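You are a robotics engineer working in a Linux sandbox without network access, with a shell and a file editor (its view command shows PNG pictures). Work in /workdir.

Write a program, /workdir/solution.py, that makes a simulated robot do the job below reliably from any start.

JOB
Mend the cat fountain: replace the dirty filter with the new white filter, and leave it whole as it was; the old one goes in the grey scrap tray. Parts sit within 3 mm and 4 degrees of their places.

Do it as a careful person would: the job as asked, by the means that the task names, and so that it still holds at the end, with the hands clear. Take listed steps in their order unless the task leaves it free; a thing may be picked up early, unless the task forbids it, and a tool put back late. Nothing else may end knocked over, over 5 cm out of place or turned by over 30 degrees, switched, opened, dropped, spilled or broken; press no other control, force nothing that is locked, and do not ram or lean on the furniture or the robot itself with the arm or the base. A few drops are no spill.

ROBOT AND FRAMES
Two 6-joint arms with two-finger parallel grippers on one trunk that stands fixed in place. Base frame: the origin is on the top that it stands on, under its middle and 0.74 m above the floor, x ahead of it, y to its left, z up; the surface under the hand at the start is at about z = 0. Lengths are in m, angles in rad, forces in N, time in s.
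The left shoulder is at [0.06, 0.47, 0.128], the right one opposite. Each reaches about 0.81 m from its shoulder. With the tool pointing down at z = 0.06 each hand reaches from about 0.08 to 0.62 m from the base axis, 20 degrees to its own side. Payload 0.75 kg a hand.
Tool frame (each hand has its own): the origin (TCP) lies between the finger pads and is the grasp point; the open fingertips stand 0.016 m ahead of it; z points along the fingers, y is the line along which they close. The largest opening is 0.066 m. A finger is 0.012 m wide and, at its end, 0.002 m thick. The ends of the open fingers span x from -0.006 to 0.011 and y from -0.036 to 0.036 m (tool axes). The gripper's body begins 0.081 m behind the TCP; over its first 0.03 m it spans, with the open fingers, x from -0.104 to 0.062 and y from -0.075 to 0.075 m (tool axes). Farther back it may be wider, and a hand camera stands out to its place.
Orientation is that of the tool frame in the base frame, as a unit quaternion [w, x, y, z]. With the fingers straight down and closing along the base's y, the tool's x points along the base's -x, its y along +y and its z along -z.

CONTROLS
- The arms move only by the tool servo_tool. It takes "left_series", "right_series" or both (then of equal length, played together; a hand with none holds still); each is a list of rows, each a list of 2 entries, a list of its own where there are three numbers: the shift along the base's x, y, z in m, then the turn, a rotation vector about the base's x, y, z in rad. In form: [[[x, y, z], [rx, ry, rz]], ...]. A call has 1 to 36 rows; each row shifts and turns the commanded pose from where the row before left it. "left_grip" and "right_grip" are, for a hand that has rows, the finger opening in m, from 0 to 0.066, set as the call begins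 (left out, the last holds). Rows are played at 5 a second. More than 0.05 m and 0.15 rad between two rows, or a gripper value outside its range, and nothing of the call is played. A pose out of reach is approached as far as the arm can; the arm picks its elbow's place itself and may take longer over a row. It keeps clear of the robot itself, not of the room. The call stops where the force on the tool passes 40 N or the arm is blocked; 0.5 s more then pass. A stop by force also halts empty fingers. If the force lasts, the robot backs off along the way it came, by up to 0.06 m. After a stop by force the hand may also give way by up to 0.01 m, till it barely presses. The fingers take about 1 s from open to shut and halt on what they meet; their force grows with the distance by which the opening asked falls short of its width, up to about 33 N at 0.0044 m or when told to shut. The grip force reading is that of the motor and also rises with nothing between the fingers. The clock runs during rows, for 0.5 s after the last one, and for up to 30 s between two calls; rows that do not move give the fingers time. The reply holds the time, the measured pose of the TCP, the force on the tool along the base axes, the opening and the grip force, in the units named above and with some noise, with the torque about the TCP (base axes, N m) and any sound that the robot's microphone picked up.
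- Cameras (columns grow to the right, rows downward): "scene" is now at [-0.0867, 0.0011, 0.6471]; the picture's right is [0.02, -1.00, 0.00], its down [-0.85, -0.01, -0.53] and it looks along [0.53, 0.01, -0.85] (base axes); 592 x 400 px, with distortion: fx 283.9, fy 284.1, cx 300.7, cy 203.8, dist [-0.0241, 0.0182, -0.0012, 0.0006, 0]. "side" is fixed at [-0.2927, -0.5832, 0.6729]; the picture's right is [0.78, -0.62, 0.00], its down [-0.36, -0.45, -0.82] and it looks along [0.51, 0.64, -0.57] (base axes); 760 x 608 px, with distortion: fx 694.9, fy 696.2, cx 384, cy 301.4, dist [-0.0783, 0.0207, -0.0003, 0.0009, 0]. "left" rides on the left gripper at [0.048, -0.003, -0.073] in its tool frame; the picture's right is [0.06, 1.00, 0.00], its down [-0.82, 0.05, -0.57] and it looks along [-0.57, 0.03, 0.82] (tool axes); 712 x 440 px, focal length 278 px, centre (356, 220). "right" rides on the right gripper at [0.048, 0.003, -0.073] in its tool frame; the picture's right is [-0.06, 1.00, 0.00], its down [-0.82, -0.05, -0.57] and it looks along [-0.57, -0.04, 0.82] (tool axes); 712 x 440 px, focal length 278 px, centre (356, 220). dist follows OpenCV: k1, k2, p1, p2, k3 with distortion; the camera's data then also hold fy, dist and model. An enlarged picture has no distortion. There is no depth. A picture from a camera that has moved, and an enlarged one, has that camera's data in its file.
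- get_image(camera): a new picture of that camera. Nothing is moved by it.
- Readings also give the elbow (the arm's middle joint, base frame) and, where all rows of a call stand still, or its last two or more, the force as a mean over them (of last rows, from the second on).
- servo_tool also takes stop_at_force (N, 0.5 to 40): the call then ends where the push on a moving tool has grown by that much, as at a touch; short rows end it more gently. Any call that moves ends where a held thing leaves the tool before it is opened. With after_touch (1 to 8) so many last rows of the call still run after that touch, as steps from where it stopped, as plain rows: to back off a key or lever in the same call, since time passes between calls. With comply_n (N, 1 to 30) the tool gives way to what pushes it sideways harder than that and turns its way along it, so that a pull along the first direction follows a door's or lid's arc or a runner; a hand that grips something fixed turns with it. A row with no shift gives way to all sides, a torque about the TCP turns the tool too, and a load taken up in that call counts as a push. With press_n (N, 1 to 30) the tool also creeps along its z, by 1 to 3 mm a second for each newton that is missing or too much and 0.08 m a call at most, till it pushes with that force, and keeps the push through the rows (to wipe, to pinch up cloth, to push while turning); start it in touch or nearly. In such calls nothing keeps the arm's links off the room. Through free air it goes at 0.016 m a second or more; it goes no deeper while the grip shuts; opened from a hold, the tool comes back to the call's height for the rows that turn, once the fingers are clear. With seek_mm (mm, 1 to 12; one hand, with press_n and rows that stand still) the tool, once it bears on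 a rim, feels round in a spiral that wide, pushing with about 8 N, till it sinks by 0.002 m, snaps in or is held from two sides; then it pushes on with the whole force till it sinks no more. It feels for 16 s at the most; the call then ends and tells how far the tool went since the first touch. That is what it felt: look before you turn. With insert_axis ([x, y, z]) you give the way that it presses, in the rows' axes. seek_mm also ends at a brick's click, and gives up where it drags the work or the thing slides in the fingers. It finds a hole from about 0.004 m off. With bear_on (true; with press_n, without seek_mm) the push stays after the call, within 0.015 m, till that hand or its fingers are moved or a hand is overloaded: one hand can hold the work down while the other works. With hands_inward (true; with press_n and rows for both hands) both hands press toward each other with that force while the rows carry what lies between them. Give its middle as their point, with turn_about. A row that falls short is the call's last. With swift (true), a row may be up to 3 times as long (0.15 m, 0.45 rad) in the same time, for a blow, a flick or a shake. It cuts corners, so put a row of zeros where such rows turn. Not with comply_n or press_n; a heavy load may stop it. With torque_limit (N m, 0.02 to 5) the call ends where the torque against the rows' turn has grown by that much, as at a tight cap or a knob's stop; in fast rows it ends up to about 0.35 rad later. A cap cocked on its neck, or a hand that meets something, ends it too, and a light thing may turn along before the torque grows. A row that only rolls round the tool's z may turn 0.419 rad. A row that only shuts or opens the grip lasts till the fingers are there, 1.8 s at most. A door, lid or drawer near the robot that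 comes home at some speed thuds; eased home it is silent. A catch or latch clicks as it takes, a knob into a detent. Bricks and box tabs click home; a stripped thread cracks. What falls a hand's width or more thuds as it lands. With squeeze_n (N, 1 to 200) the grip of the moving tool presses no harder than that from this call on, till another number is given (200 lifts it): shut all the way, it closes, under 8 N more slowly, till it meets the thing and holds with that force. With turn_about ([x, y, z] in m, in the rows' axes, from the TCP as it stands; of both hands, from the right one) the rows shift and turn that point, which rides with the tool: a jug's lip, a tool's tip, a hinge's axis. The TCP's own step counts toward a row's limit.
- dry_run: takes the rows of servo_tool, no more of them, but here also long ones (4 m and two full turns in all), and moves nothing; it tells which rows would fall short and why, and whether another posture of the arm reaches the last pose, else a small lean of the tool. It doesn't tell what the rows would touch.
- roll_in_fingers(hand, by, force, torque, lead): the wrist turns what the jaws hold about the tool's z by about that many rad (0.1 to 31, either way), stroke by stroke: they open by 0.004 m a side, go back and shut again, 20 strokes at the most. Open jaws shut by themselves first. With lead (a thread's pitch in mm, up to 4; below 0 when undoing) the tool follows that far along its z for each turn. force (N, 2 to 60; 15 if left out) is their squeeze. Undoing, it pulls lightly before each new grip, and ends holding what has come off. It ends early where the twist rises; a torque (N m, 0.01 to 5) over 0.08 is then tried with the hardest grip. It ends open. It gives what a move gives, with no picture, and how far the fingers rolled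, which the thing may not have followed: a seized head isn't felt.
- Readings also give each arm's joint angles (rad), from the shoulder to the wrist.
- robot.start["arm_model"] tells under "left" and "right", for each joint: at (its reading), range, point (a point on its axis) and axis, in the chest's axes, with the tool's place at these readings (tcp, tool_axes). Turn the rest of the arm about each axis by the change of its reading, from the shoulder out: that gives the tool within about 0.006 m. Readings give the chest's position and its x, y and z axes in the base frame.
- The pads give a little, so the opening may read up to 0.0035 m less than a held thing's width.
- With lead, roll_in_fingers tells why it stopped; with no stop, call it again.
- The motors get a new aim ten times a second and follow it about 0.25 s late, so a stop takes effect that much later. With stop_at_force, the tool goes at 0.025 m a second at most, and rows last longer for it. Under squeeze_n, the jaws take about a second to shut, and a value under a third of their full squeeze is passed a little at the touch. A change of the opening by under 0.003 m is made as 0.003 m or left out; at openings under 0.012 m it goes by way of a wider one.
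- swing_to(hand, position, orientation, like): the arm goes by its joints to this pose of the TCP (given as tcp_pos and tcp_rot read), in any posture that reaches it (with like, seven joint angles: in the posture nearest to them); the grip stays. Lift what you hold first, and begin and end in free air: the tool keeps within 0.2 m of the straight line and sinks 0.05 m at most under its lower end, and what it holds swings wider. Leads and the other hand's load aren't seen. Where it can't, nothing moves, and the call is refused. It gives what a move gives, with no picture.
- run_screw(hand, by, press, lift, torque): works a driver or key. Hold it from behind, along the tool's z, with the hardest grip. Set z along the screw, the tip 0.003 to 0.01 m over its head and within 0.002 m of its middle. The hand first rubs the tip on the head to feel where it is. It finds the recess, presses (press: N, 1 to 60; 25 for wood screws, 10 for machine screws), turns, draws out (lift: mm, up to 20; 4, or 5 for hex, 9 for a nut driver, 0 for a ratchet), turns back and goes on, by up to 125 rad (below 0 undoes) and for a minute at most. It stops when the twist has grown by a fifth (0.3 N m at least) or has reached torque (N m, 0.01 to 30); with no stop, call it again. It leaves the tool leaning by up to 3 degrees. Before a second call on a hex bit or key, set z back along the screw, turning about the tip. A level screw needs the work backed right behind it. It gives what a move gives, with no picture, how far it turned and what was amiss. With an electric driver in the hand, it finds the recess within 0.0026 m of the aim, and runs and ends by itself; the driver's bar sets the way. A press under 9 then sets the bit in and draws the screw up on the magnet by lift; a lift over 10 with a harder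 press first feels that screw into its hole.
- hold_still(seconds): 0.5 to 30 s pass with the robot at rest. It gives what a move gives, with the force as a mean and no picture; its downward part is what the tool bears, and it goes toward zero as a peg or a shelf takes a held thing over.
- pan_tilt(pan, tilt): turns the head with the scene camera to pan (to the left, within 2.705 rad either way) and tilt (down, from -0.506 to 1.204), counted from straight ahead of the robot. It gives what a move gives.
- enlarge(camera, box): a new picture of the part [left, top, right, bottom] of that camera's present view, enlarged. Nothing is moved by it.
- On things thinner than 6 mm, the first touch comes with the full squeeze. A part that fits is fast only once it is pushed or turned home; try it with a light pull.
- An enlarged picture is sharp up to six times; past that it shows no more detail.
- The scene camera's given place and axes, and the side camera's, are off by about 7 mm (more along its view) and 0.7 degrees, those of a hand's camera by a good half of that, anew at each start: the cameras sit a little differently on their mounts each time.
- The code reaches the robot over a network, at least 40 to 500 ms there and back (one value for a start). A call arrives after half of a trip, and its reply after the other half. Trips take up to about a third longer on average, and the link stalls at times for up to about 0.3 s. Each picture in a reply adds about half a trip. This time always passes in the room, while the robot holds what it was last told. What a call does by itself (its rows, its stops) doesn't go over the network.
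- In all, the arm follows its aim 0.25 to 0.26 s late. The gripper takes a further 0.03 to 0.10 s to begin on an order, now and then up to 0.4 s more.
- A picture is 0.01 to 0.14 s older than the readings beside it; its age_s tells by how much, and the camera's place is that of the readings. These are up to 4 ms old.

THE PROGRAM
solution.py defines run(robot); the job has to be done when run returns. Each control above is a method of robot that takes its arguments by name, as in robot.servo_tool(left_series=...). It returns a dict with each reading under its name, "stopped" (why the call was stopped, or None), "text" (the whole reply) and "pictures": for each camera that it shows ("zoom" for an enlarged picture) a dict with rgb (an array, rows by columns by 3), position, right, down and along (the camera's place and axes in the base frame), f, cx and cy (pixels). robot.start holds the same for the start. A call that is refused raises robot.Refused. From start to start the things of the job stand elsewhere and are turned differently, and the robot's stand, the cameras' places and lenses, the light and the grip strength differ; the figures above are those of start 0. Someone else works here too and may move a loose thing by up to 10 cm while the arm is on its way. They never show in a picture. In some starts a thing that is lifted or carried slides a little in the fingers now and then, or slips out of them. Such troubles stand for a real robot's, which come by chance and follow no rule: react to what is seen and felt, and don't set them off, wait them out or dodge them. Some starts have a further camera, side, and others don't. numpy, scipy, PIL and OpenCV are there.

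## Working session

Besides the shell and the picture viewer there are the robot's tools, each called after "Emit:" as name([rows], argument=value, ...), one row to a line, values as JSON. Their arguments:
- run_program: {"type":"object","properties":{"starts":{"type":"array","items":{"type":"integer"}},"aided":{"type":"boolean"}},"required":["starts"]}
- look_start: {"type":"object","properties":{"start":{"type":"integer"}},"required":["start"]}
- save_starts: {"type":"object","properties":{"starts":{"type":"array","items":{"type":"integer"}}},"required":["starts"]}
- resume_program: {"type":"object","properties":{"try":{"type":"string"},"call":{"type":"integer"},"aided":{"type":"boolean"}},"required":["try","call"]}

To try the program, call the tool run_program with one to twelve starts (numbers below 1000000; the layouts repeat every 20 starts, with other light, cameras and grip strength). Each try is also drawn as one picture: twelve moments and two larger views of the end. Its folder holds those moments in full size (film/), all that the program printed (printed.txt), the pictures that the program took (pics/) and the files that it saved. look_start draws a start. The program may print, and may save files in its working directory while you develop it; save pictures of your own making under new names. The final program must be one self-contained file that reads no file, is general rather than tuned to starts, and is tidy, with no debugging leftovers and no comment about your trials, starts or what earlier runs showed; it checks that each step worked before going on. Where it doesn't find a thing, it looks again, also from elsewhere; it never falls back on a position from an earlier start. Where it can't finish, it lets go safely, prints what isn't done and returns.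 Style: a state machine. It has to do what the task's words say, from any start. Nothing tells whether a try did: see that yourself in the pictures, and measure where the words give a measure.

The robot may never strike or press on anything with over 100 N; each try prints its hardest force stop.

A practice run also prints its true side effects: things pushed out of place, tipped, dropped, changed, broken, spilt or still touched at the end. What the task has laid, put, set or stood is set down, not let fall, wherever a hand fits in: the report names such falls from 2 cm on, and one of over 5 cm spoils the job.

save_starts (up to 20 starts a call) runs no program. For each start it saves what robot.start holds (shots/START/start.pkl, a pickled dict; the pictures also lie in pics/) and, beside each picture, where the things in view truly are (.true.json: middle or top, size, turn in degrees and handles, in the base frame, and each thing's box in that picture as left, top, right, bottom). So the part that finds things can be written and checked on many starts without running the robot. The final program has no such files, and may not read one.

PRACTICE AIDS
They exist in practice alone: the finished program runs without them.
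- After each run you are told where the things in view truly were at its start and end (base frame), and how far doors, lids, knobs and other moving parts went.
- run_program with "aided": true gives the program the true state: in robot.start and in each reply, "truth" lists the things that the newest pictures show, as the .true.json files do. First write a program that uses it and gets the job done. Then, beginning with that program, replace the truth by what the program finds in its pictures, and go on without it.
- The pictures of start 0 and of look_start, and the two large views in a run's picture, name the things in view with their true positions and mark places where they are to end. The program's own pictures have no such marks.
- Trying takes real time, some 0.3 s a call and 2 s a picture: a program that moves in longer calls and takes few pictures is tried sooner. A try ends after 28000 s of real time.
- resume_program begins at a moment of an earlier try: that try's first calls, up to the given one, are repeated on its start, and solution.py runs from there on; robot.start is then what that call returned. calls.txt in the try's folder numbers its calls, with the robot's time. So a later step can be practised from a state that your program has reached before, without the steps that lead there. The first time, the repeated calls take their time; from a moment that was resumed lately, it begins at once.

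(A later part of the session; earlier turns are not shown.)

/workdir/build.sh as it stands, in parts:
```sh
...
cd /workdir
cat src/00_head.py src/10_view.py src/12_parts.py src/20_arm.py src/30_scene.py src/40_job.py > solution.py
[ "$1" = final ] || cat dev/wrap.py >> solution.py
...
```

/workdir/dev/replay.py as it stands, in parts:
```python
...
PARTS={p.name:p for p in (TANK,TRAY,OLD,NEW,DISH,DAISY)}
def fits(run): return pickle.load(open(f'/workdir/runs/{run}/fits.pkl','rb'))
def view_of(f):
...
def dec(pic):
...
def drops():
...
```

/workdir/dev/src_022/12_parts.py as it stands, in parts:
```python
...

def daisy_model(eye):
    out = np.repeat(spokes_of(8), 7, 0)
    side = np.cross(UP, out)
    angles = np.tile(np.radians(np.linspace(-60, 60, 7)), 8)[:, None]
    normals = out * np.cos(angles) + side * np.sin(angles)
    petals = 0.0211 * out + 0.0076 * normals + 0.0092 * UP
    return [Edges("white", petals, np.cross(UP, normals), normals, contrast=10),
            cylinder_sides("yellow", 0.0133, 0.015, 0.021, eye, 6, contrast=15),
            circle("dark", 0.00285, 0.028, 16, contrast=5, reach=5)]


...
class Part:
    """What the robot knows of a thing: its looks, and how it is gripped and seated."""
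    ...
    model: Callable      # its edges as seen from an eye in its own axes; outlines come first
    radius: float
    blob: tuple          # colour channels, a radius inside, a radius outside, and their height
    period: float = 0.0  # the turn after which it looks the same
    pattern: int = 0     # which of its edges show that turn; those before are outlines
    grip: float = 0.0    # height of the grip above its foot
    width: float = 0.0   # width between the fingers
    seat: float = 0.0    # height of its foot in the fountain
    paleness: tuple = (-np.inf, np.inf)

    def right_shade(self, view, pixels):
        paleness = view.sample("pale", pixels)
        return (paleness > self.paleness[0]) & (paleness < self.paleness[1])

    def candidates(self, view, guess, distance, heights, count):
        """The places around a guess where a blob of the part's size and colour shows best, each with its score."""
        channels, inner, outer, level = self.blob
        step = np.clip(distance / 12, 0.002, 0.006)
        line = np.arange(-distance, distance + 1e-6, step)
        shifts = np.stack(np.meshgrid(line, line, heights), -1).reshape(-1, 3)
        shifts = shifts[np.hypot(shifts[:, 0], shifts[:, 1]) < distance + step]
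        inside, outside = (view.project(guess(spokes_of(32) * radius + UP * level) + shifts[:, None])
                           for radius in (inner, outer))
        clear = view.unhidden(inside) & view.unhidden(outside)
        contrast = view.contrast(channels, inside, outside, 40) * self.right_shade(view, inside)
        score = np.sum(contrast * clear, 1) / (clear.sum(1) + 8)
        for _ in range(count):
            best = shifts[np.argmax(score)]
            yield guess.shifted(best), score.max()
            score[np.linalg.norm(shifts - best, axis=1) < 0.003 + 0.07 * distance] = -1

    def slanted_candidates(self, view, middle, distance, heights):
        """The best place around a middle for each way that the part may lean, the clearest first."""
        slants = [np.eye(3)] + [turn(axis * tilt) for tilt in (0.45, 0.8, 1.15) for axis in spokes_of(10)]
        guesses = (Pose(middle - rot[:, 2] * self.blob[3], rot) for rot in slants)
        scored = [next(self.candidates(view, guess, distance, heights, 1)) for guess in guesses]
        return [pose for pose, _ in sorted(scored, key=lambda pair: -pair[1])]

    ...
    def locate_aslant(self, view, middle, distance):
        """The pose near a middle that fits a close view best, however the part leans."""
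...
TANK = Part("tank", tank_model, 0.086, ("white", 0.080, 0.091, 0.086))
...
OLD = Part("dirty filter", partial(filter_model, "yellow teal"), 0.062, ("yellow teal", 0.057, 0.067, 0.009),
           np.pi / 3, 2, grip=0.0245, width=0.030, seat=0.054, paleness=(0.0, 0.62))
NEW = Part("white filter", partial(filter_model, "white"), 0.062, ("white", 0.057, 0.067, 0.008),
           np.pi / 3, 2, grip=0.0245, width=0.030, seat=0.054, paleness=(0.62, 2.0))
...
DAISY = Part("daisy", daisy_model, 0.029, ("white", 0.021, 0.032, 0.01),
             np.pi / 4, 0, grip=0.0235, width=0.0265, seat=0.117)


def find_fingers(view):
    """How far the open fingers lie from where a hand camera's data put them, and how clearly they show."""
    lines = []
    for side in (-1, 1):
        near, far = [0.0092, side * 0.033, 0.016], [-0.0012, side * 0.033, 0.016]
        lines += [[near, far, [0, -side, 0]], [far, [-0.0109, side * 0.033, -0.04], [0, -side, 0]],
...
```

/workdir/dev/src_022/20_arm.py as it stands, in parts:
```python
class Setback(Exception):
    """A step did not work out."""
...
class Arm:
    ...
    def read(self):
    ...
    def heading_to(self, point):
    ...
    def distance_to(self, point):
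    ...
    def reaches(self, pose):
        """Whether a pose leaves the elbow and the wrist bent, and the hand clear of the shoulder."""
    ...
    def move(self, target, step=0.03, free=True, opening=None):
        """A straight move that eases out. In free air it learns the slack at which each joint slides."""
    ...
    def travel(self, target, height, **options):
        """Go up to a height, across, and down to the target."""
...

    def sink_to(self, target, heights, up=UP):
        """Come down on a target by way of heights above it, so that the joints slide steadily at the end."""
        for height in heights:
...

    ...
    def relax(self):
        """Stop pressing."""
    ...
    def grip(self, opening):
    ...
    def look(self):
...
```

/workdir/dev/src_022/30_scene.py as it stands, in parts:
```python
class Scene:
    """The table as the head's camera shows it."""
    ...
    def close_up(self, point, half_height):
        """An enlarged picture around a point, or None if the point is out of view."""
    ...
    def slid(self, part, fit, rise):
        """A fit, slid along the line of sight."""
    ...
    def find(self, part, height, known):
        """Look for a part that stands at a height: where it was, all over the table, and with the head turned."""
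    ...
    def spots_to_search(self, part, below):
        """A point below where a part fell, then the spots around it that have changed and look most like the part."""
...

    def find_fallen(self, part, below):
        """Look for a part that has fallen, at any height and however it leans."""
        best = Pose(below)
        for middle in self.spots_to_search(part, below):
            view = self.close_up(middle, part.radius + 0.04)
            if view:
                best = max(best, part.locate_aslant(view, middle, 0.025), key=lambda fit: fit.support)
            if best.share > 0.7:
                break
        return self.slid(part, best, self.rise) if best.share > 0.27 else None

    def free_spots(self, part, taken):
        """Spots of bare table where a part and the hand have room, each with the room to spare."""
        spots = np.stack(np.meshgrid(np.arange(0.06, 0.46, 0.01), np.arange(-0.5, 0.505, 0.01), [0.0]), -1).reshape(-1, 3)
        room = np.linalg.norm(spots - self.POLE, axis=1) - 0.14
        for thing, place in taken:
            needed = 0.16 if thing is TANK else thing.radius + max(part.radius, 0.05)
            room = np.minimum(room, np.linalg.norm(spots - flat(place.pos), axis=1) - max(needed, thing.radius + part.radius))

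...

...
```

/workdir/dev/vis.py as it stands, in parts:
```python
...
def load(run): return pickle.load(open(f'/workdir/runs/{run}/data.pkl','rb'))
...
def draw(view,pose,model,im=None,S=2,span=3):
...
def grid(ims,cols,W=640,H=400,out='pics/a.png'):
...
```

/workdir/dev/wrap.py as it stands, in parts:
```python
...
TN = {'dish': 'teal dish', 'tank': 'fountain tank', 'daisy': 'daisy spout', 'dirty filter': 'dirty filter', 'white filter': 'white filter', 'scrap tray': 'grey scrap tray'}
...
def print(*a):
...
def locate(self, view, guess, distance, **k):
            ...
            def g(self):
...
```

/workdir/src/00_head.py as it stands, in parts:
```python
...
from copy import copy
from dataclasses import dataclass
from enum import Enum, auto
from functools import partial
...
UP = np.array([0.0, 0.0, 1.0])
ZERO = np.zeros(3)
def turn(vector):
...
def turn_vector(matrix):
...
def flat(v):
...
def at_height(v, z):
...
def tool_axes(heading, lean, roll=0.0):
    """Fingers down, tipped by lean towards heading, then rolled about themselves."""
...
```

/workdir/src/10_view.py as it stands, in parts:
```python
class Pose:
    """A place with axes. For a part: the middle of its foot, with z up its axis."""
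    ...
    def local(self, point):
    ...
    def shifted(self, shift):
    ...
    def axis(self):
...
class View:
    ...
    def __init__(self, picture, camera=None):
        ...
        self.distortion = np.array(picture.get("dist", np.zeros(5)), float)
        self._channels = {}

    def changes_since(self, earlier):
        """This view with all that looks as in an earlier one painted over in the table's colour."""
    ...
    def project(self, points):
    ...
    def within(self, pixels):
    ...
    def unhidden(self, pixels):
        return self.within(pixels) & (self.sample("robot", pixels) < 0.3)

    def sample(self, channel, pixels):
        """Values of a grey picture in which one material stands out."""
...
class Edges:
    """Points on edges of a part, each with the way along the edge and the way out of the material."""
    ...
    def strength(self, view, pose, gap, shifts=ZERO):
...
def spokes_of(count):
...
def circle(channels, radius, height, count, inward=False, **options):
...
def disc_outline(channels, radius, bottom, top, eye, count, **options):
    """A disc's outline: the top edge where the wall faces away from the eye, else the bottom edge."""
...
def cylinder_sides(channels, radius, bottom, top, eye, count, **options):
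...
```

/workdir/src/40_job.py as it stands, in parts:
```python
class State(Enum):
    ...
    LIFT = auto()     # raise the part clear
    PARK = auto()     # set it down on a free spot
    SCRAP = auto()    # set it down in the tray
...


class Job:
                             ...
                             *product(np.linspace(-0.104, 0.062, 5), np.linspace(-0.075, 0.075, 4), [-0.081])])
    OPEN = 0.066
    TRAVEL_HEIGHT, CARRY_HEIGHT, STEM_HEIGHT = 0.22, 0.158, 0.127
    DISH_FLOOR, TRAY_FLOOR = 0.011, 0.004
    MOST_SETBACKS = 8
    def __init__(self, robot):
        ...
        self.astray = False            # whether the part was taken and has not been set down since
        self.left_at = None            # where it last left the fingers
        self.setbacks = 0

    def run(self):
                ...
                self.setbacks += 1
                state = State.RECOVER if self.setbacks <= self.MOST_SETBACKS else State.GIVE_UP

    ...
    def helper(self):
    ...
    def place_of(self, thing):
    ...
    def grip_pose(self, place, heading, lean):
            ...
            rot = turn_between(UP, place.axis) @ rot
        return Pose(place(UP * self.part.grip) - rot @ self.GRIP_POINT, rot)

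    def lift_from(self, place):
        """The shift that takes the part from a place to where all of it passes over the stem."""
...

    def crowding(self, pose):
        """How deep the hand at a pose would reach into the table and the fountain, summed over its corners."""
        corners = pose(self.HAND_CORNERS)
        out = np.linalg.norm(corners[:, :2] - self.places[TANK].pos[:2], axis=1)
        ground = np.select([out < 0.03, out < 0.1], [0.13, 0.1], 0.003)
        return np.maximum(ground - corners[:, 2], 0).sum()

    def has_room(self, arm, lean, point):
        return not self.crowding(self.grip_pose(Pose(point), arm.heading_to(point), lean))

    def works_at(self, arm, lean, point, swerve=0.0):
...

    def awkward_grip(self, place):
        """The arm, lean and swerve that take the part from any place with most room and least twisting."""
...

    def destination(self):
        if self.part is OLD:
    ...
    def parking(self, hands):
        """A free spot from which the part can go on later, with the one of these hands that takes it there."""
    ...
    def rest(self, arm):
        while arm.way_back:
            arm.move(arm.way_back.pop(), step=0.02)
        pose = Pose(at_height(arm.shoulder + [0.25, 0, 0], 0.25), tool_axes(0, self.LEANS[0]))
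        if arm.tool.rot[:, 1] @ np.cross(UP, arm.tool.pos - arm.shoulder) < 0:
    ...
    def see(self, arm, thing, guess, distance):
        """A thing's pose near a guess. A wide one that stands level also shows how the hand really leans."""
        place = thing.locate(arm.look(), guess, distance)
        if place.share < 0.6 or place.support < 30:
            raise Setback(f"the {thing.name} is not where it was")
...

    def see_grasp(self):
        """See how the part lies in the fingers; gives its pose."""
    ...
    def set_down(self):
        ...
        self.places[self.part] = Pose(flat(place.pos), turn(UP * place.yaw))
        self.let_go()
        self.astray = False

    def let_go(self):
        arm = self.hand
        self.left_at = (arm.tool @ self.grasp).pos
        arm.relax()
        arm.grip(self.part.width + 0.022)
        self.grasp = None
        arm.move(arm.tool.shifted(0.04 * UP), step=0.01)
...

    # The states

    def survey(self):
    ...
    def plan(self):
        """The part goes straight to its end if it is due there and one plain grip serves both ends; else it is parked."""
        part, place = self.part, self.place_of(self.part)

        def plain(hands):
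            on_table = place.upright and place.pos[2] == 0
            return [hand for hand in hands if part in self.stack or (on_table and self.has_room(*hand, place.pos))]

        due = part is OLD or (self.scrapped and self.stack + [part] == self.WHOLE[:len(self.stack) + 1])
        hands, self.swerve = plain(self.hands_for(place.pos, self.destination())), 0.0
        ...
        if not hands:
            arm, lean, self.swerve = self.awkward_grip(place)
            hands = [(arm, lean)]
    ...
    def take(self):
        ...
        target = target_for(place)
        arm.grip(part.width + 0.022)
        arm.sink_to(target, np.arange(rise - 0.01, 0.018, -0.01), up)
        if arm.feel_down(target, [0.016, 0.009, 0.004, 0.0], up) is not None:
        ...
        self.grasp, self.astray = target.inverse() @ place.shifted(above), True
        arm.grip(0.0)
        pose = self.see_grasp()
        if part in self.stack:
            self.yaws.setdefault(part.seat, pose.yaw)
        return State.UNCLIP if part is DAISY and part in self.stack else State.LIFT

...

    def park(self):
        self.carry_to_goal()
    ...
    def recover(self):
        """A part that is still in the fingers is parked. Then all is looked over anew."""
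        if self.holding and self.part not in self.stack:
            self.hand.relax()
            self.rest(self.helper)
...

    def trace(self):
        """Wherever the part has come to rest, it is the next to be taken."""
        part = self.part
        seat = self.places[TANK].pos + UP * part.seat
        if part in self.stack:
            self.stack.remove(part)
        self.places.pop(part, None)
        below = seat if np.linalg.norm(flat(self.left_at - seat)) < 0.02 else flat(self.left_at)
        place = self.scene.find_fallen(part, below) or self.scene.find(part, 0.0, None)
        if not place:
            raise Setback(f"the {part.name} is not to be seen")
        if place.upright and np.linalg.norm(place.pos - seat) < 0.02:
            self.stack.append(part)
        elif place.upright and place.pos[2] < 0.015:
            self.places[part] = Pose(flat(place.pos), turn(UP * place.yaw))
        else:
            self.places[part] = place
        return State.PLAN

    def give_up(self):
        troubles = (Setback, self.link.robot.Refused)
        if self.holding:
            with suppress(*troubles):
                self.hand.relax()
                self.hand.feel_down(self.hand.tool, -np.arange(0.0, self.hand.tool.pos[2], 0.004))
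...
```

View /workdir/pics/a.png

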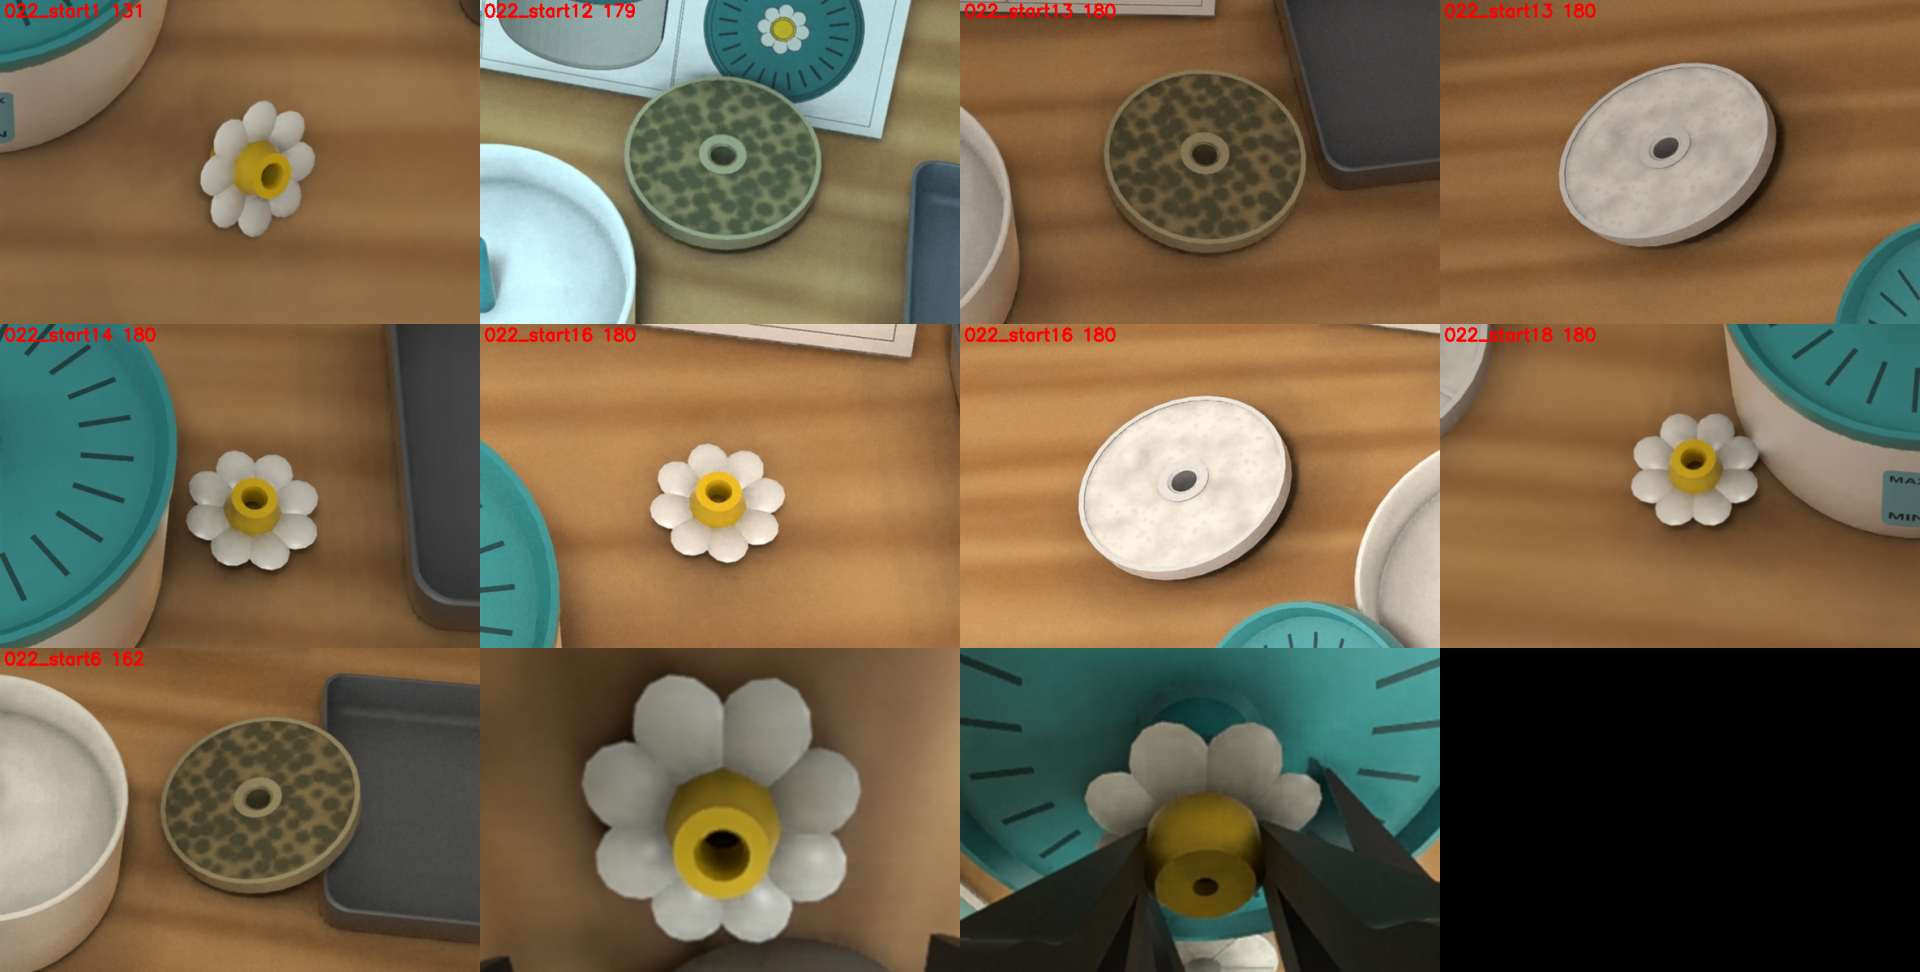

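```bash
cd /workdir; python3 - <<'EOF'
exec(open('dev/replay.py').read())
def petals(h):
    e=daisy_model(ZERO)[0]; e.points[:,2]=h; return e
def under(eye): return [petals(0.0188), circle("dark",0.0051,0.028,24,contrast=5,reach=5)]
P=Part('u',under,0.029,("white",0.021,0.032,0.019),np.pi/4,0)
F=fits('023_start5')+fits('023_start3')
ims=[];res=[]
for f in F:
    t=f['truth'].get('daisy spout')
    if f['part']!='daisy' or t['tilt']<170 or f['distance']!=0.015: continue
    v=view_of(f); g=Pose(*f['pose']); g=Pose(g.pos-0.0096*UP,turn(UP*g.yaw))
    p=P.locate(v,g,0.015,tilt_spread=0.2)
    eye=p.local(v.camera.pos)
    out=[]
    for ch,h,rs,inw in (("dark",0.028,np.arange(0.003,0.007,0.0001),False),("light",0.028,np.arange(0.007,0.012,0.0001),False)):
        s=[circle(ch,r,h,32).strength(v,p,0.0004) for r in rs]; out.append(rs[np.argmax(s)])
    for h in (0.026,0.023,0.0205):
        rs=np.arange(0.008,0.015,0.0001); s=[cylinder_sides("yellow",r,h,h,eye,1,contrast=60).strength(v,p,0.0004) for r in rs]; out.append(rs[np.argmax(s)])
    res.append(out+[p.share,np.degrees(p.tilt)])
    if len(ims)<4:
        c=(v.project(p(UP*0.02))*3).astype(int); ims.append(draw(v,p,lambda eye:under(eye)+[circle("light",out[1],0.028,24)],S=3)[max(c[1]-200,0):c[1]+200,c[0]-300:c[0]+300])
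print(np.array(res)[:8]); print(np.median(res,0))
def funder(ch,eye): return [disc_outline(ch,0.062,0.019,0.031,eye,96,contrast=6),circle(ch+" light",0.062,0.031,48,contrast=6),circle("dark",0.00765,0.031,32,reach=6)]
for d in drops():
    t=d['truth'][TN[d['part']]]
    if t['tilt']>170 and 'filter' in d['part']:
        part=PARTS[d['part']]; Q=Part('u',partial(funder,part.blob[0]),0.062,(*part.blob[:3],0.027),0,2)
        v=dec(d['zoom']); p=Q.locate(v,Pose(flat(np.array(t['centre']))),0.03,tilt_spread=0.02)
        out=[]
        for ch,rs,inw in (("dark",np.arange(0.005,0.011,0.0001),False),("light",np.arange(0.011,0.02,0.0001),False),("light",np.arange(0.05,0.061,0.0001),True)):
            s=[circle(ch,r,0.031,32,inward=inw).strength(v,p,0.0004) for r in rs]; out.append((round(rs[np.argmax(s)],4),round(max(s),2)))
        print(d['part'],p.share,p.support,out); ims.append(draw(v,p,Q.model))
grid(ims,4,480,324,'pics/a.png')
EOF
```

```text
[[0.0052 0.0096 0.0094 0.0091 0.0117 0.975  0.2711]
 [0.0051 0.0097 0.0095 0.009  0.0119 0.9875 0.2425]
 [0.0052 0.0096 0.0094 0.009  0.0118 0.9875 0.3645]
 [0.0052 0.0095 0.0094 0.0091 0.0086 0.9875 0.4533]
 [0.0051 0.0095 0.0093 0.009  0.0119 1.     0.331 ]
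 [0.0051 0.0097 0.0094 0.0089 0.0119 0.9625 0.4664]
 [0.0051 0.0095 0.0094 0.0091 0.0118 0.9875 0.4191]
 [0.0051 0.0097 0.0095 0.0114 0.0118 1.     0.2991]]
[0.0052 0.0096 0.0094 0.009  0.0117 0.9875 0.4874]
dirty filter 0.8068181818181818 142 [(np.float64(0.0083), np.float32(0.96)), (np.float64(0.0147), np.float32(1.0)), (np.float64(0.0588), np.float32(1.0))]
dirty filter 0.6363636363636364 112 [(np.float64(0.0083), np.float32(0.76)), (np.float64(0.015), np.float32(0.99)), (np.float64(0.0589), np.float32(0.99))]
white filter 0.8863636363636364 156 [(np.float64(0.0076), np.float32(0.65)), (np.float64(0.0148), np.float32(0.52)), (np.float64(0.0591), np.float32(0.54))]
white filter 0.9147727272727273 161 [(np.float64(0.0075), np.float32(0.69)), (np.float64(0.0149), np.float32(0.59)), (np.float64(0.0591), np.float32(0.58))]
```

View /workdir/pics/a.png

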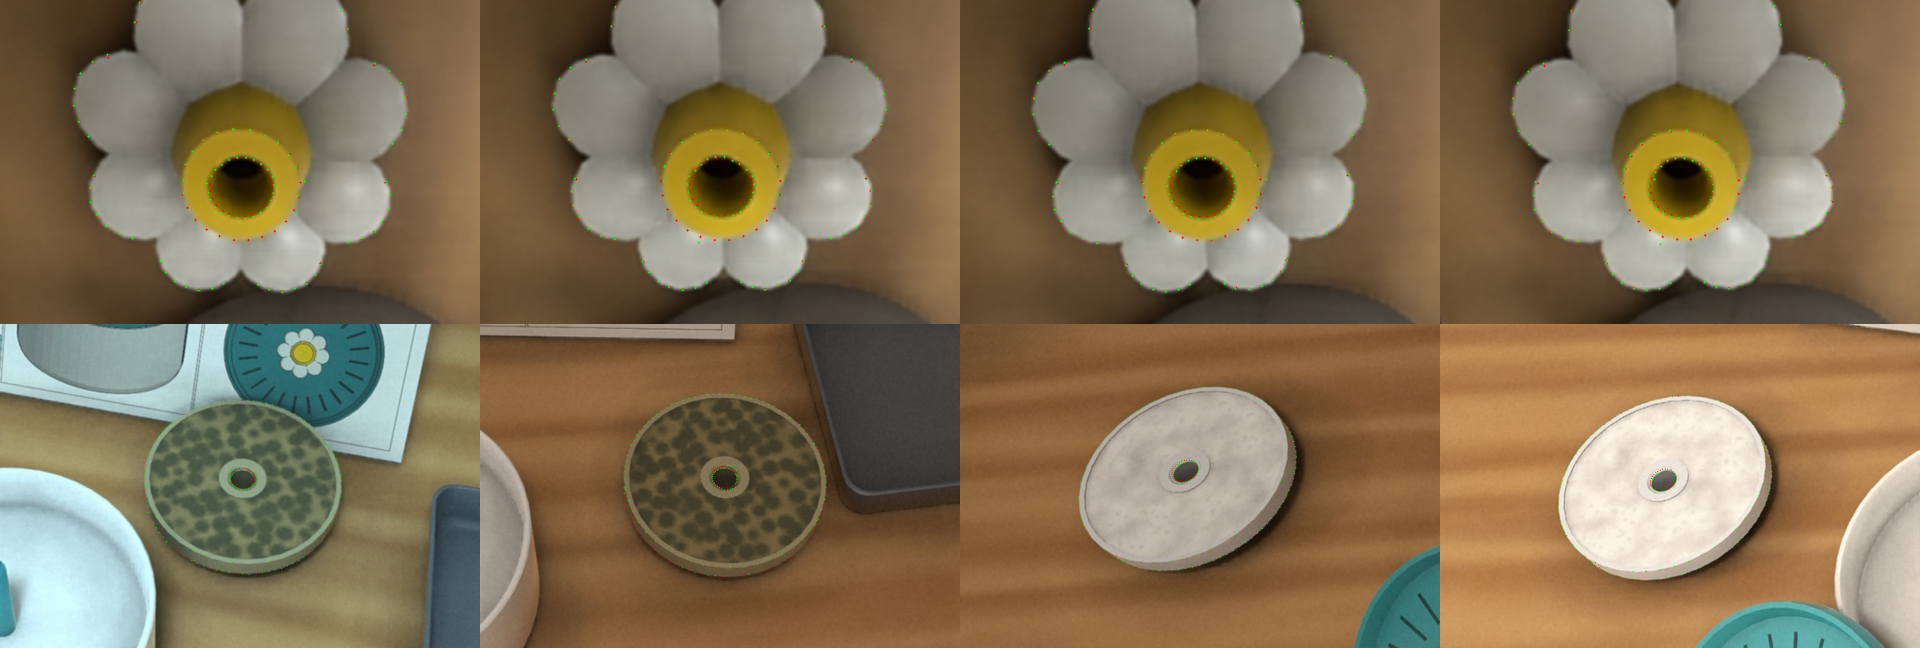

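```bash
cd /workdir; python3 - <<'EOF'
p='src/12_parts.py'; s=open(p).read()
s=s.replace('''def daisy_model(eye):
    out = np.repeat(spokes_of(8), 7, 0)
    side = np.cross(UP, out)
    angles = np.tile(np.radians(np.linspace(-60, 60, 7)), 8)[:, None]
    normals = out * np.cos(angles) + side * np.sin(angles)
    petals = 0.0211 * out + 0.0076 * normals + 0.0092 * UP
    return [Edges("white", petals, np.cross(UP, normals), normals, contrast=10),
            cylinder_sides("yellow", 0.0133, 0.015, 0.021, eye, 6, contrast=15),
            circle("dark", 0.00285, 0.028, 16, contrast=5, reach=5)]
''','''def overturned_filter_model(channels, eye):
    return [disc_outline(channels, 0.062, 0.019, 0.031, eye, 96, contrast=6),
            circle(channels + " light", 0.062, 0.031, 48, contrast=6),
            circle("light", 0.0149, 0.031, 24, contrast=4, reach=3),
            circle("dark", 0.00765, 0.031, 32, reach=6)]


def petals(height):
    out = np.repeat(spokes_of(8), 7, 0)
    angles = np.tile(np.radians(np.linspace(-60, 60, 7)), 8)[:, None]
    normals = out * np.cos(angles) + np.cross(UP, out) * np.sin(angles)
    return Edges("white", 0.0211 * out + 0.0076 * normals + height * UP, np.cross(UP, normals), normals, contrast=10)


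def daisy_model(eye):
    return [petals(0.0092),
            cylinder_sides("yellow", 0.0133, 0.015, 0.021, eye, 6, contrast=15),
            circle("dark", 0.00285, 0.028, 16, contrast=5, reach=5)]


def overturned_daisy_model(eye):
    return [petals(0.0188),
            circle("yellow", 0.0096, 0.028, 16, reach=4),
            circle("dark", 0.0052, 0.028, 16, reach=5)]
''')
s=s.replace('''    paleness: tuple = (-np.inf, np.inf)

''','''    paleness: tuple = (-np.inf, np.inf)
    aside: float = 0.0   # how far from its axis it is gripped
    overturned: bool = False
    other_side: "Part" = None
    height: float = 0.0

    def may_overturn(self, height, **looks):
        """Describe the part as it is when it stands on its head."""
        self.height = height
        self.other_side = replace(self, overturned=True, other_side=self, **looks)

    def turned_over(self, pose):
        """A pose of this side as one of the other side."""
        return pose @ Pose(UP * self.height, np.diag([1.0, -1.0, -1.0]))

''')
s=s.replace('''             np.pi / 4, 0, grip=0.0235, width=0.0265, seat=0.117)
''','''             np.pi / 4, 0, grip=0.0235, width=0.0265, seat=0.117)

# An overturned daisy is gripped by its socket, an overturned filter between its hole and its rim.
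DAISY.may_overturn(0.028, model=overturned_daisy_model, blob=("white", 0.021, 0.032, 0.019), grip=0.0305, width=0.022)
for pad in (OLD, NEW):
    pad.may_overturn(0.031, model=partial(overturned_filter_model, pad.blob[0]), blob=(*pad.blob[:3], 0.027),
                     period=0.0, grip=0.032, width=0.059, aside=0.0343)
''')
open(p,'w').write(s)
p='src/00_head.py'; s=open(p).read()
s=s.replace("from dataclasses import dataclass\n","from dataclasses import dataclass, replace\n")
open(p,'w').write(s)
EOF
cat > dev/sides.py <<'EOF'
exec(open('dev/replay.py').read())
items=[]
for d in drops():
    if d['zoom'] and d['part']!='dish': items.append((d['run'],d['part'],dec(d['zoom']),d['truth'][TN[d['part']]]))
for r in ('023_start12','023_start3','023_start6'):
    seen=set()
    for f in fits(r):
        if f.get('aslant') and f['share']>0.5 and f['part']!='dish':
            t=f['truth'][TN[f['part']]]; key=(f['part'],t['tilt'],round(t['centre'][0],2))
            if key not in seen: seen.add(key); items.append((r,f['part'],view_of(f),t))
items.sort(key=lambda i:(i[1],i[3]['tilt']))
for r,name,v,t in items[int(sys.argv[1])::2]:
    part=PARTS[name]; c=np.array(t['centre']); o=[]
    for side in (part,part.other_side):
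        p=side.locate_aslant(v,c+[0.008,0.005,0],0.025); o.append(f"sh {p.share:.2f} n {p.support:3d} tilt {np.degrees(p.tilt):5.1f}")
    print(f"{name[:5]} t{t['tilt']:3d} {r:12s} front {o[0]} | back {o[1]}",flush=True)
EOF
(python3 dev/sides.py 0 & python3 dev/sides.py 1; wait) | sort; python3 - <<'EOF'
import pickle
f=pickle.load(open('/workdir/runs/023_start3/fits.pkl','rb'))[0]
print(f['truth']['leaflet'])
EOF
```

```text
daisy t  0 022_start11  front sh 1.00 n  84 tilt   0.4 | back sh 0.67 n  59 tilt   0.7
daisy t  0 022_start13  front sh 0.99 n  83 tilt   0.4 | back sh 0.64 n  56 tilt   0.4
daisy t  0 022_start15  front sh 0.96 n  81 tilt   0.7 | back sh 0.61 n  54 tilt   0.9
daisy t  0 023_start12  front sh 0.99 n  83 tilt   0.3 | back sh 0.62 n  55 tilt   0.2
daisy t  0 023_start3   front sh 0.99 n  83 tilt   0.7 | back sh 0.64 n  56 tilt   0.4
daisy t  0 023_start6   front sh 0.99 n  83 tilt   0.6 | back sh 0.64 n  56 tilt   0.8
daisy t 12 023_start12  front sh 0.89 n  75 tilt  12.3 | back sh 0.59 n  52 tilt  12.7
daisy t 24 022_start5   front sh 1.00 n  84 tilt  24.1 | back sh 0.67 n  59 tilt  23.6
daisy t 28 022_start3   front sh 1.00 n  84 tilt  28.9 | back sh 0.64 n  56 tilt  28.9
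daisy t 29 022_start12  front sh 0.99 n  83 tilt  29.3 | back sh 0.66 n  58 tilt  29.5
daisy t 29 022_start19  front sh 0.89 n  75 tilt  28.9 | back sh 0.58 n  51 tilt  29.0
daisy t 29 022_start6   front sh 1.00 n  84 tilt  28.8 | back sh 0.69 n  61 tilt  28.8
daisy t131 022_start1   front sh 0.68 n  57 tilt  48.8 | back sh 0.94 n  83 tilt  48.8
daisy t180 022_start14  front sh 0.68 n  57 tilt   0.7 | back sh 0.99 n  87 tilt   0.6
daisy t180 022_start16  front sh 0.68 n  57 tilt   0.3 | back sh 1.00 n  88 tilt   0.4
daisy t180 022_start18  front sh 0.65 n  55 tilt   0.5 | back sh 0.98 n  86 tilt   0.3
daisy t180 023_start3   front sh 0.65 n  55 tilt   0.5 | back sh 0.99 n  87 tilt   0.6
daisy t180 023_start3   front sh 0.68 n  57 tilt   0.4 | back sh 1.00 n  88 tilt   0.4
daisy t180 023_start3   front sh 0.71 n  60 tilt   0.2 | back sh 1.00 n  88 tilt   0.3
dirty t  0 022_start16  front sh 1.00 n 236 tilt   0.4 | back sh 0.74 n 149 tilt   0.3
dirty t  0 022_start19  front sh 0.78 n 184 tilt   0.3 | back sh 0.53 n 106 tilt   0.1
dirty t  0 023_start12  front sh 0.96 n 226 tilt   0.1 | back sh 0.71 n 143 tilt   0.1
dirty t  0 023_start6   front sh 0.57 n 135 tilt  68.0 | back sh 0.64 n 127 tilt  68.0
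dirty t 46 022_start11  front sh 0.30 n  70 tilt  45.0 | back sh 0.32 n  63 tilt  42.7
dirty t 63 022_start18  front sh 0.72 n 171 tilt  63.5 | back sh 0.63 n 126 tilt  90.9
dirty t 73 022_start3   front sh 0.72 n 169 tilt  73.6 | back sh 0.61 n 122 tilt  78.7
dirty t162 022_start6   front sh 0.62 n 146 tilt  19.1 | back sh 0.86 n 173 tilt  19.2
dirty t179 022_start12  front sh 0.59 n 140 tilt   1.2 | back sh 0.83 n 166 tilt   1.2
dirty t180 022_start13  front sh 0.49 n 115 tilt   0.3 | back sh 0.68 n 136 tilt   0.3
white t  0 022_start19  front sh 0.98 n 231 tilt   0.3 | back sh 0.72 n 145 tilt   0.5
white t  0 022_start6   front sh 0.79 n 186 tilt   0.7 | back sh 0.55 n 109 tilt   0.8
white t  0 023_start3   front sh 0.95 n 224 tilt   0.6 | back sh 0.71 n 143 tilt   0.6
white t 47 022_start12  front sh 0.58 n 136 tilt  48.2 | back sh 0.57 n 114 tilt  47.6
white t 47 023_start6   front sh 0.40 n  95 tilt  39.0 | back sh 0.34 n  66 tilt  66.4
white t180 022_start13  front sh 0.64 n 151 tilt   0.4 | back sh 0.88 n 176 tilt   0.3
white t180 022_start16  front sh 0.67 n 157 tilt   0.4 | back sh 0.92 n 183 tilt   0.4
{'name': 'leaflet', 'centre': [0.477, 0.06, 0.133], 'size': [0.42, 0.193, 0.265], 'yaw': -99.0, 'tilt': 0, 'foot_top_z': [0.0, 0.265]}
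```

```bash
cd /workdir; python3 - <<'EOF'
p='src/12_parts.py'; s=open(p).read()
s=s.replace('''    aside: float = 0.0   # how far from its axis it is gripped
''','''    aside: tuple = (0.0, 0.0, 0.0)  # how far its axis lies off the middle of the grip, in the tool's axes
''')
s=s.replace("aside=0.0343)","aside=(0.0023, 0.0343, 0.0))")
s=s.replace('''        """The best place around a middle for each way that the part may lean, the clearest first."""''','''        """The best place around a middle for each way that the part may lean: level first, then the clearest."""''')
s=s.replace('''        return [pose for pose, _ in sorted(scored, key=lambda pair: -pair[1])]''','''        return [pose for pose, _ in sorted(scored, key=lambda pair: (not pair[0].upright, -pair[1]))]''')
open(p,'w').write(s)

p='src/10_view.py'; s=open(p).read()
s=s.replace('''        self._channels = {}

    def changes_since''','''        self.black_hides = True  # whether black shapes are taken to be in front of what is sought
        self._channels = {}

    def changes_since''')
s=s.replace('''        return self.within(pixels) & (self.sample("robot", pixels) < 0.3)''','''        return self.within(pixels) & (self.sample("robot", pixels) * self.black_hides < 0.3)''')
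open(p,'w').write(s)

p='src/30_scene.py'; s=open(p).read()
a=s.index("    def find_fallen"); b=s.index("    def free_spots")
s=s[:a]+'''    def find_fallen(self, part, below):
        """Look for a part that has fallen, at any height and however it leans: gives its upper side and that one's pose."""
        side, best = part, Pose(below)
        for middle in self.spots_to_search(part, below):
            view = self.close_up(middle, part.radius + 0.04)
            for tried in filter(None, (part, part.other_side) if view else ()):
                fit = tried.locate_aslant(view, middle, 0.025)
                if fit.support > best.support:
                    side, best = tried, fit
            if best.share > 0.7:
                break
        if best.share < 0.27:
            return part, self.find(part, 0.0, None)
        place = self.slid(side, best, self.rise)
        return (side.other_side, side.turned_over(place)) if place.axis[2] < 0 and side.other_side else (side, place)

'''+s[b:]
open(p,'w').write(s)

p='src/20_arm.py'; s=open(p).read()
s=s.replace('''    def sink_to(self''','''    def back_off(self):
        while self.way_back:
            self.move(self.way_back.pop(), step=0.02)

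    def sink_to(self''')
open(p,'w').write(s)

p='src/40_job.py'; s=open(p).read()
s=s.replace('''    PARK = auto() ''','''    OFFER = auto()    # hold an overturned part out to the other hand
    ACCEPT = auto()   # the hand that held it out lets go
    PARK = auto() ''')
s=s.replace('''    OPEN = 0.066
''','''    OPEN = 0.066
    MEETING = np.array([0.24, 0.0, 0.33])
''')
s=s.replace('''        self.left_at = None            # where it last left the fingers
''','''        self.left_at = None            # where it last left the fingers
        self.offered = None            # the helper's lean and grasp, while it holds the part out
''')
s=s.replace('''                state = State.RECOVER if self.setbacks <= self.MOST_SETBACKS else State.GIVE_UP''','''                state = State.RECOVER if self.setbacks <= self.MOST_SETBACKS + 2 else State.GIVE_UP''')
s=s.replace('''- rot @ self.GRIP_POINT, rot)''','''- rot @ (self.GRIP_POINT + self.part.aside), rot)''')
a=s.index("    def crowding(self"); b=s.index("    def has_room")
s=s[:a]+'''    def crowding(self, pose):
        """How deep the hand's corners would reach into the table, the fountain, the leaflet behind it and the pole."""
        corners = pose(self.HAND_CORNERS)
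        x, y, z = (corners - self.places[TANK].pos).T
        by_pole = np.linalg.norm((corners - Scene.POLE)[:, :2], axis=1) < 0.05
        ground = np.select([by_pole, np.hypot(x, y) < 0.03, np.hypot(x, y) < 0.1, (x > 0.2) & (np.abs(y) < 0.21)],
                           [0.2, 0.13, 0.1, 2.5 * (x - 0.2)], 0.003)
        return np.maximum(ground - z, 0).sum()

'''+s[b:]
a=s.index("    def awkward_grip(self"); b=s.index("    def destination")
s=s[:a]+'''    def awkward_grip(self, place, arms):
        """The arm, lean and swerve that take the part from any place with most room and least twisting."""
        leans = np.radians([0, 7, -7, 14]) if self.part.overturned else np.r_[self.LEANS, self.BACK_LEANS]
        costs = {}
        for arm, lean, swerve in product(arms, leans, self.SWERVES):
            heading = arm.heading_to(place.pos)
            pose = self.grip_pose(place, heading + swerve, lean)
            if all(arm.reaches(pose.shifted(shift)) for shift in (ZERO, 0.035 * place.axis, self.lift_from(place))):
                twist = np.linalg.norm(turn_vector(pose.rot @ tool_axes(heading, leans[0]).T))
                strain = twist + abs(lean - leans[0]) + 2 * arm.distance_to(place.pos)
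                costs[arm, lean, swerve] = strain + 40 * self.crowding(pose)
        if not costs:
            raise Setback(f"the {self.part.name} is out of reach")
        return min(costs, key=costs.get)

'''+s[b:]
s=s.replace('''        while arm.way_back:
            arm.move(arm.way_back.pop(), step=0.02)
        pose = Pose(at_height(arm.shoulder''','''        arm.back_off()
        pose = Pose(at_height(arm.shoulder''')
s=s.replace('''        place = thing.locate(arm.look(), guess, distance)
''','''        view = arm.look()
        view.black_hides = not self.offered
        place = thing.locate(view, guess, distance)
''')
s=s.replace('''    def see_grasp(self):''','''    def clear_fingers(self):
        self.hand.grip(min(self.part.width + 0.022, self.OPEN))

    def see_grasp(self):''')
s=s.replace('''        self.let_go()
        self.astray = False

    def let_go''','''        self.let_go()
        self.astray = self.part.overturned

    def let_go''')
s=s.replace('''        arm.relax()
        arm.grip(self.part.width + 0.022)
''','''        arm.relax()
        self.clear_fingers()
''')
s=s.replace('''        arm.grip(part.width + 0.022)
''','''        self.clear_fingers()
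''')
s=s.replace('''    # The states
''','''    def swap_hands(self):
        self.places.pop(self.part, None)
        self.hand, self.part, self.grasp = self.helper, self.part.other_side, None

    def withdraw_offer(self):
        """The hand that holds a part out keeps it, and points down again."""
        if self.offered:
            taker = self.hand
            self.swap_hands()
            (self.lean, self.grasp), self.offered = self.offered, None
            taker.grip(self.OPEN)
            self.rest(taker)
        self.hand.back_off()

    # The states
''')
s=s.replace('''        part, place = self.part, self.place_of(self.part)

        def plain''','''        part, place = self.part, self.place_of(self.part)
        if part.overturned:
            self.errand = State.OFFER
            self.hand, self.lean, self.swerve = self.awkward_grip(place, self.arms)
            return State.TAKE

        def plain''')
s=s.replace("arm, lean, self.swerve = self.awkward_grip(place)","arm, lean, self.swerve = self.awkward_grip(place, self.arms)")
s=s.replace('''        arm.grip(0.0)
        pose = self.see_grasp()
''','''        arm.grip(0.0)
        if self.offered and self.holding:
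            return State.ACCEPT
        pose = self.see_grasp()
''')
s=s.replace('''    def park(self):''','''    def offer(self):
        """High over the table the hand tips up till the part's face looks at the other hand."""
        arm = self.hand
        heading, back = -arm.side * np.pi / 2, np.array([0.0, 0.07 * arm.side, 0.0])
        down = Pose(self.MEETING + back, tool_axes(heading, self.LEANS[0]))
        level = Pose(self.MEETING, tool_axes(heading, np.pi / 2 + self.lean))
        arm.travel(down, self.TRAVEL_HEIGHT, step=0.02)
        arm.way_back = [down]
        arm.move(level, step=0.02)
        arm.way_back.append(level.shifted(back))
        place = self.part.turned_over(arm.tool @ self.grasp)
        self.offered = self.lean, self.grasp
        self.swap_hands()
        self.places[self.part] = place
        _, self.lean, self.swerve = self.awkward_grip(place, [self.hand])
        self.errand, self.goal = State.PARK, self.parking([(self.hand, self.lean)])[0]
        return State.TAKE

    def accept(self):
        self.offered = None
        self.helper.grip(self.OPEN)
        self.rest(self.helper)
        return State.LIFT

    def park(self):''')
s=s.replace('''        """A part that is still in the fingers is parked. Then all is looked over anew."""
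''','''        """A part that is still in the fingers is parked. Then all is looked over anew."""
        self.withdraw_offer()
''')
s=s.replace('''            self.let_go()
        return State.SURVEY

    def trace''','''            self.let_go()
        return State.SURVEY if self.setbacks <= self.MOST_SETBACKS else State.GIVE_UP

    def trace''')
a=s.index("    def trace(self):"); b=s.index("    def give_up(self):")
s=s[:a]+'''    def trace(self):
        """Wherever the part has come to rest, it is the next to be taken."""
        if self.part in self.stack:
            self.stack.remove(self.part)
        self.places.pop(self.part, None)
        sought = self.part.other_side if self.part.overturned else self.part
        seat = self.places[TANK].pos + UP * sought.seat
        below = seat if np.linalg.norm(flat(self.left_at - seat)) < 0.03 else flat(self.left_at)
        self.part, place = self.scene.find_fallen(sought, below)
        if not place:
            raise Setback(f"the {sought.name} is not to be seen")
        if self.part is sought and place.upright and np.linalg.norm(place.pos - seat) < 0.02:
            self.stack.append(self.part)
        elif place.upright and place.pos[2] < 0.015:
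            self.places[self.part] = Pose(flat(place.pos), turn(UP * place.yaw))
        else:
            self.places[self.part] = place
        return State.PLAN

'''+s[b:]
s=s.replace('''        troubles = (Setback, self.link.robot.Refused)
        if self.holding:''','''        troubles = (Setback, self.link.robot.Refused)
        with suppress(*troubles):
            self.withdraw_offer()
        if self.holding:''')
open(p,'w').write(s)
EOF
./build.sh; ls shots; cat dev/sim.py | head -30
```

```text
1453 solution.py
0
1
10
11
12
13
14
15
16
17
18
19
2
3
4
5
6
7
8
9
# ideal-kinematics check of the hold path: joint angles along it, for all layouts
import pickle,json,sys
exec(open('/workdir/solution.py').read().split('# ---------------- dev')[0])
np.set_printoptions(precision=2,suppress=True,linewidth=200)
for s in (0,3,5,8,9,12):
    S=pickle.load(open(f'shots/{s}/start.pkl','rb')); R=type('R',(),{})(); R.start=S
    c=np.array([t for t in json.load(open(f'shots/{s}/pics/000_scene.true.json'))['things'] if 'tank' in t['name']][0]['centre'])*[1,1,0]
    for arm in Job(R).arms:
        heading = arm.heading_to(c) - 0.38 * arm.side
        rot, ahead = tool_axes(heading, np.radians(50), arm.side * np.pi), turn(UP * heading)[:, 0]
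        target=Pose(c+UP*0.092-0.018*ahead-0.016*rot[:,2],rot)
        halfway = Pose(at_height(c - 0.18 * ahead, 0.25), tool_axes(heading, np.radians(25), arm.side * np.pi / 2))
        rest=Pose(at_height(arm.shoulder + [0.25, 0, 0], 0.25), tool_axes(0, 0.26))
        look=target.shifted(0.1*UP-0.06*ahead)
        P=[rest,Pose(at_height(look.pos,0.22),rot),look,target.shifted(0.075*UP),target,target.shifted(0.02*UP),target.shifted(0.035*UP-0.09*ahead),Pose(at_height(target.pos-0.09*ahead,0.22),rot),rest]
        q=arm.inverse(rest,arm.joints); Q=[]; err=0
        for a,b in zip(P,P[1:]):
            for t in np.linspace(0,1,15):
                p=Pose(a.pos+t*(b.pos-a.pos),turn(t*turn_vector(b.rot@a.rot.T))@a.rot); q=arm.inverse(p,q); Q.append(q); err=max(err,np.linalg.norm(arm.forward(q)[0].pos-p.pos))
        Q=np.array(Q); print(s,arm.name,round(arm.distance_to(c),2),'min',Q.min(0),'max',Q.max(0),'at target',Q[59],'err',round(err,4))
```

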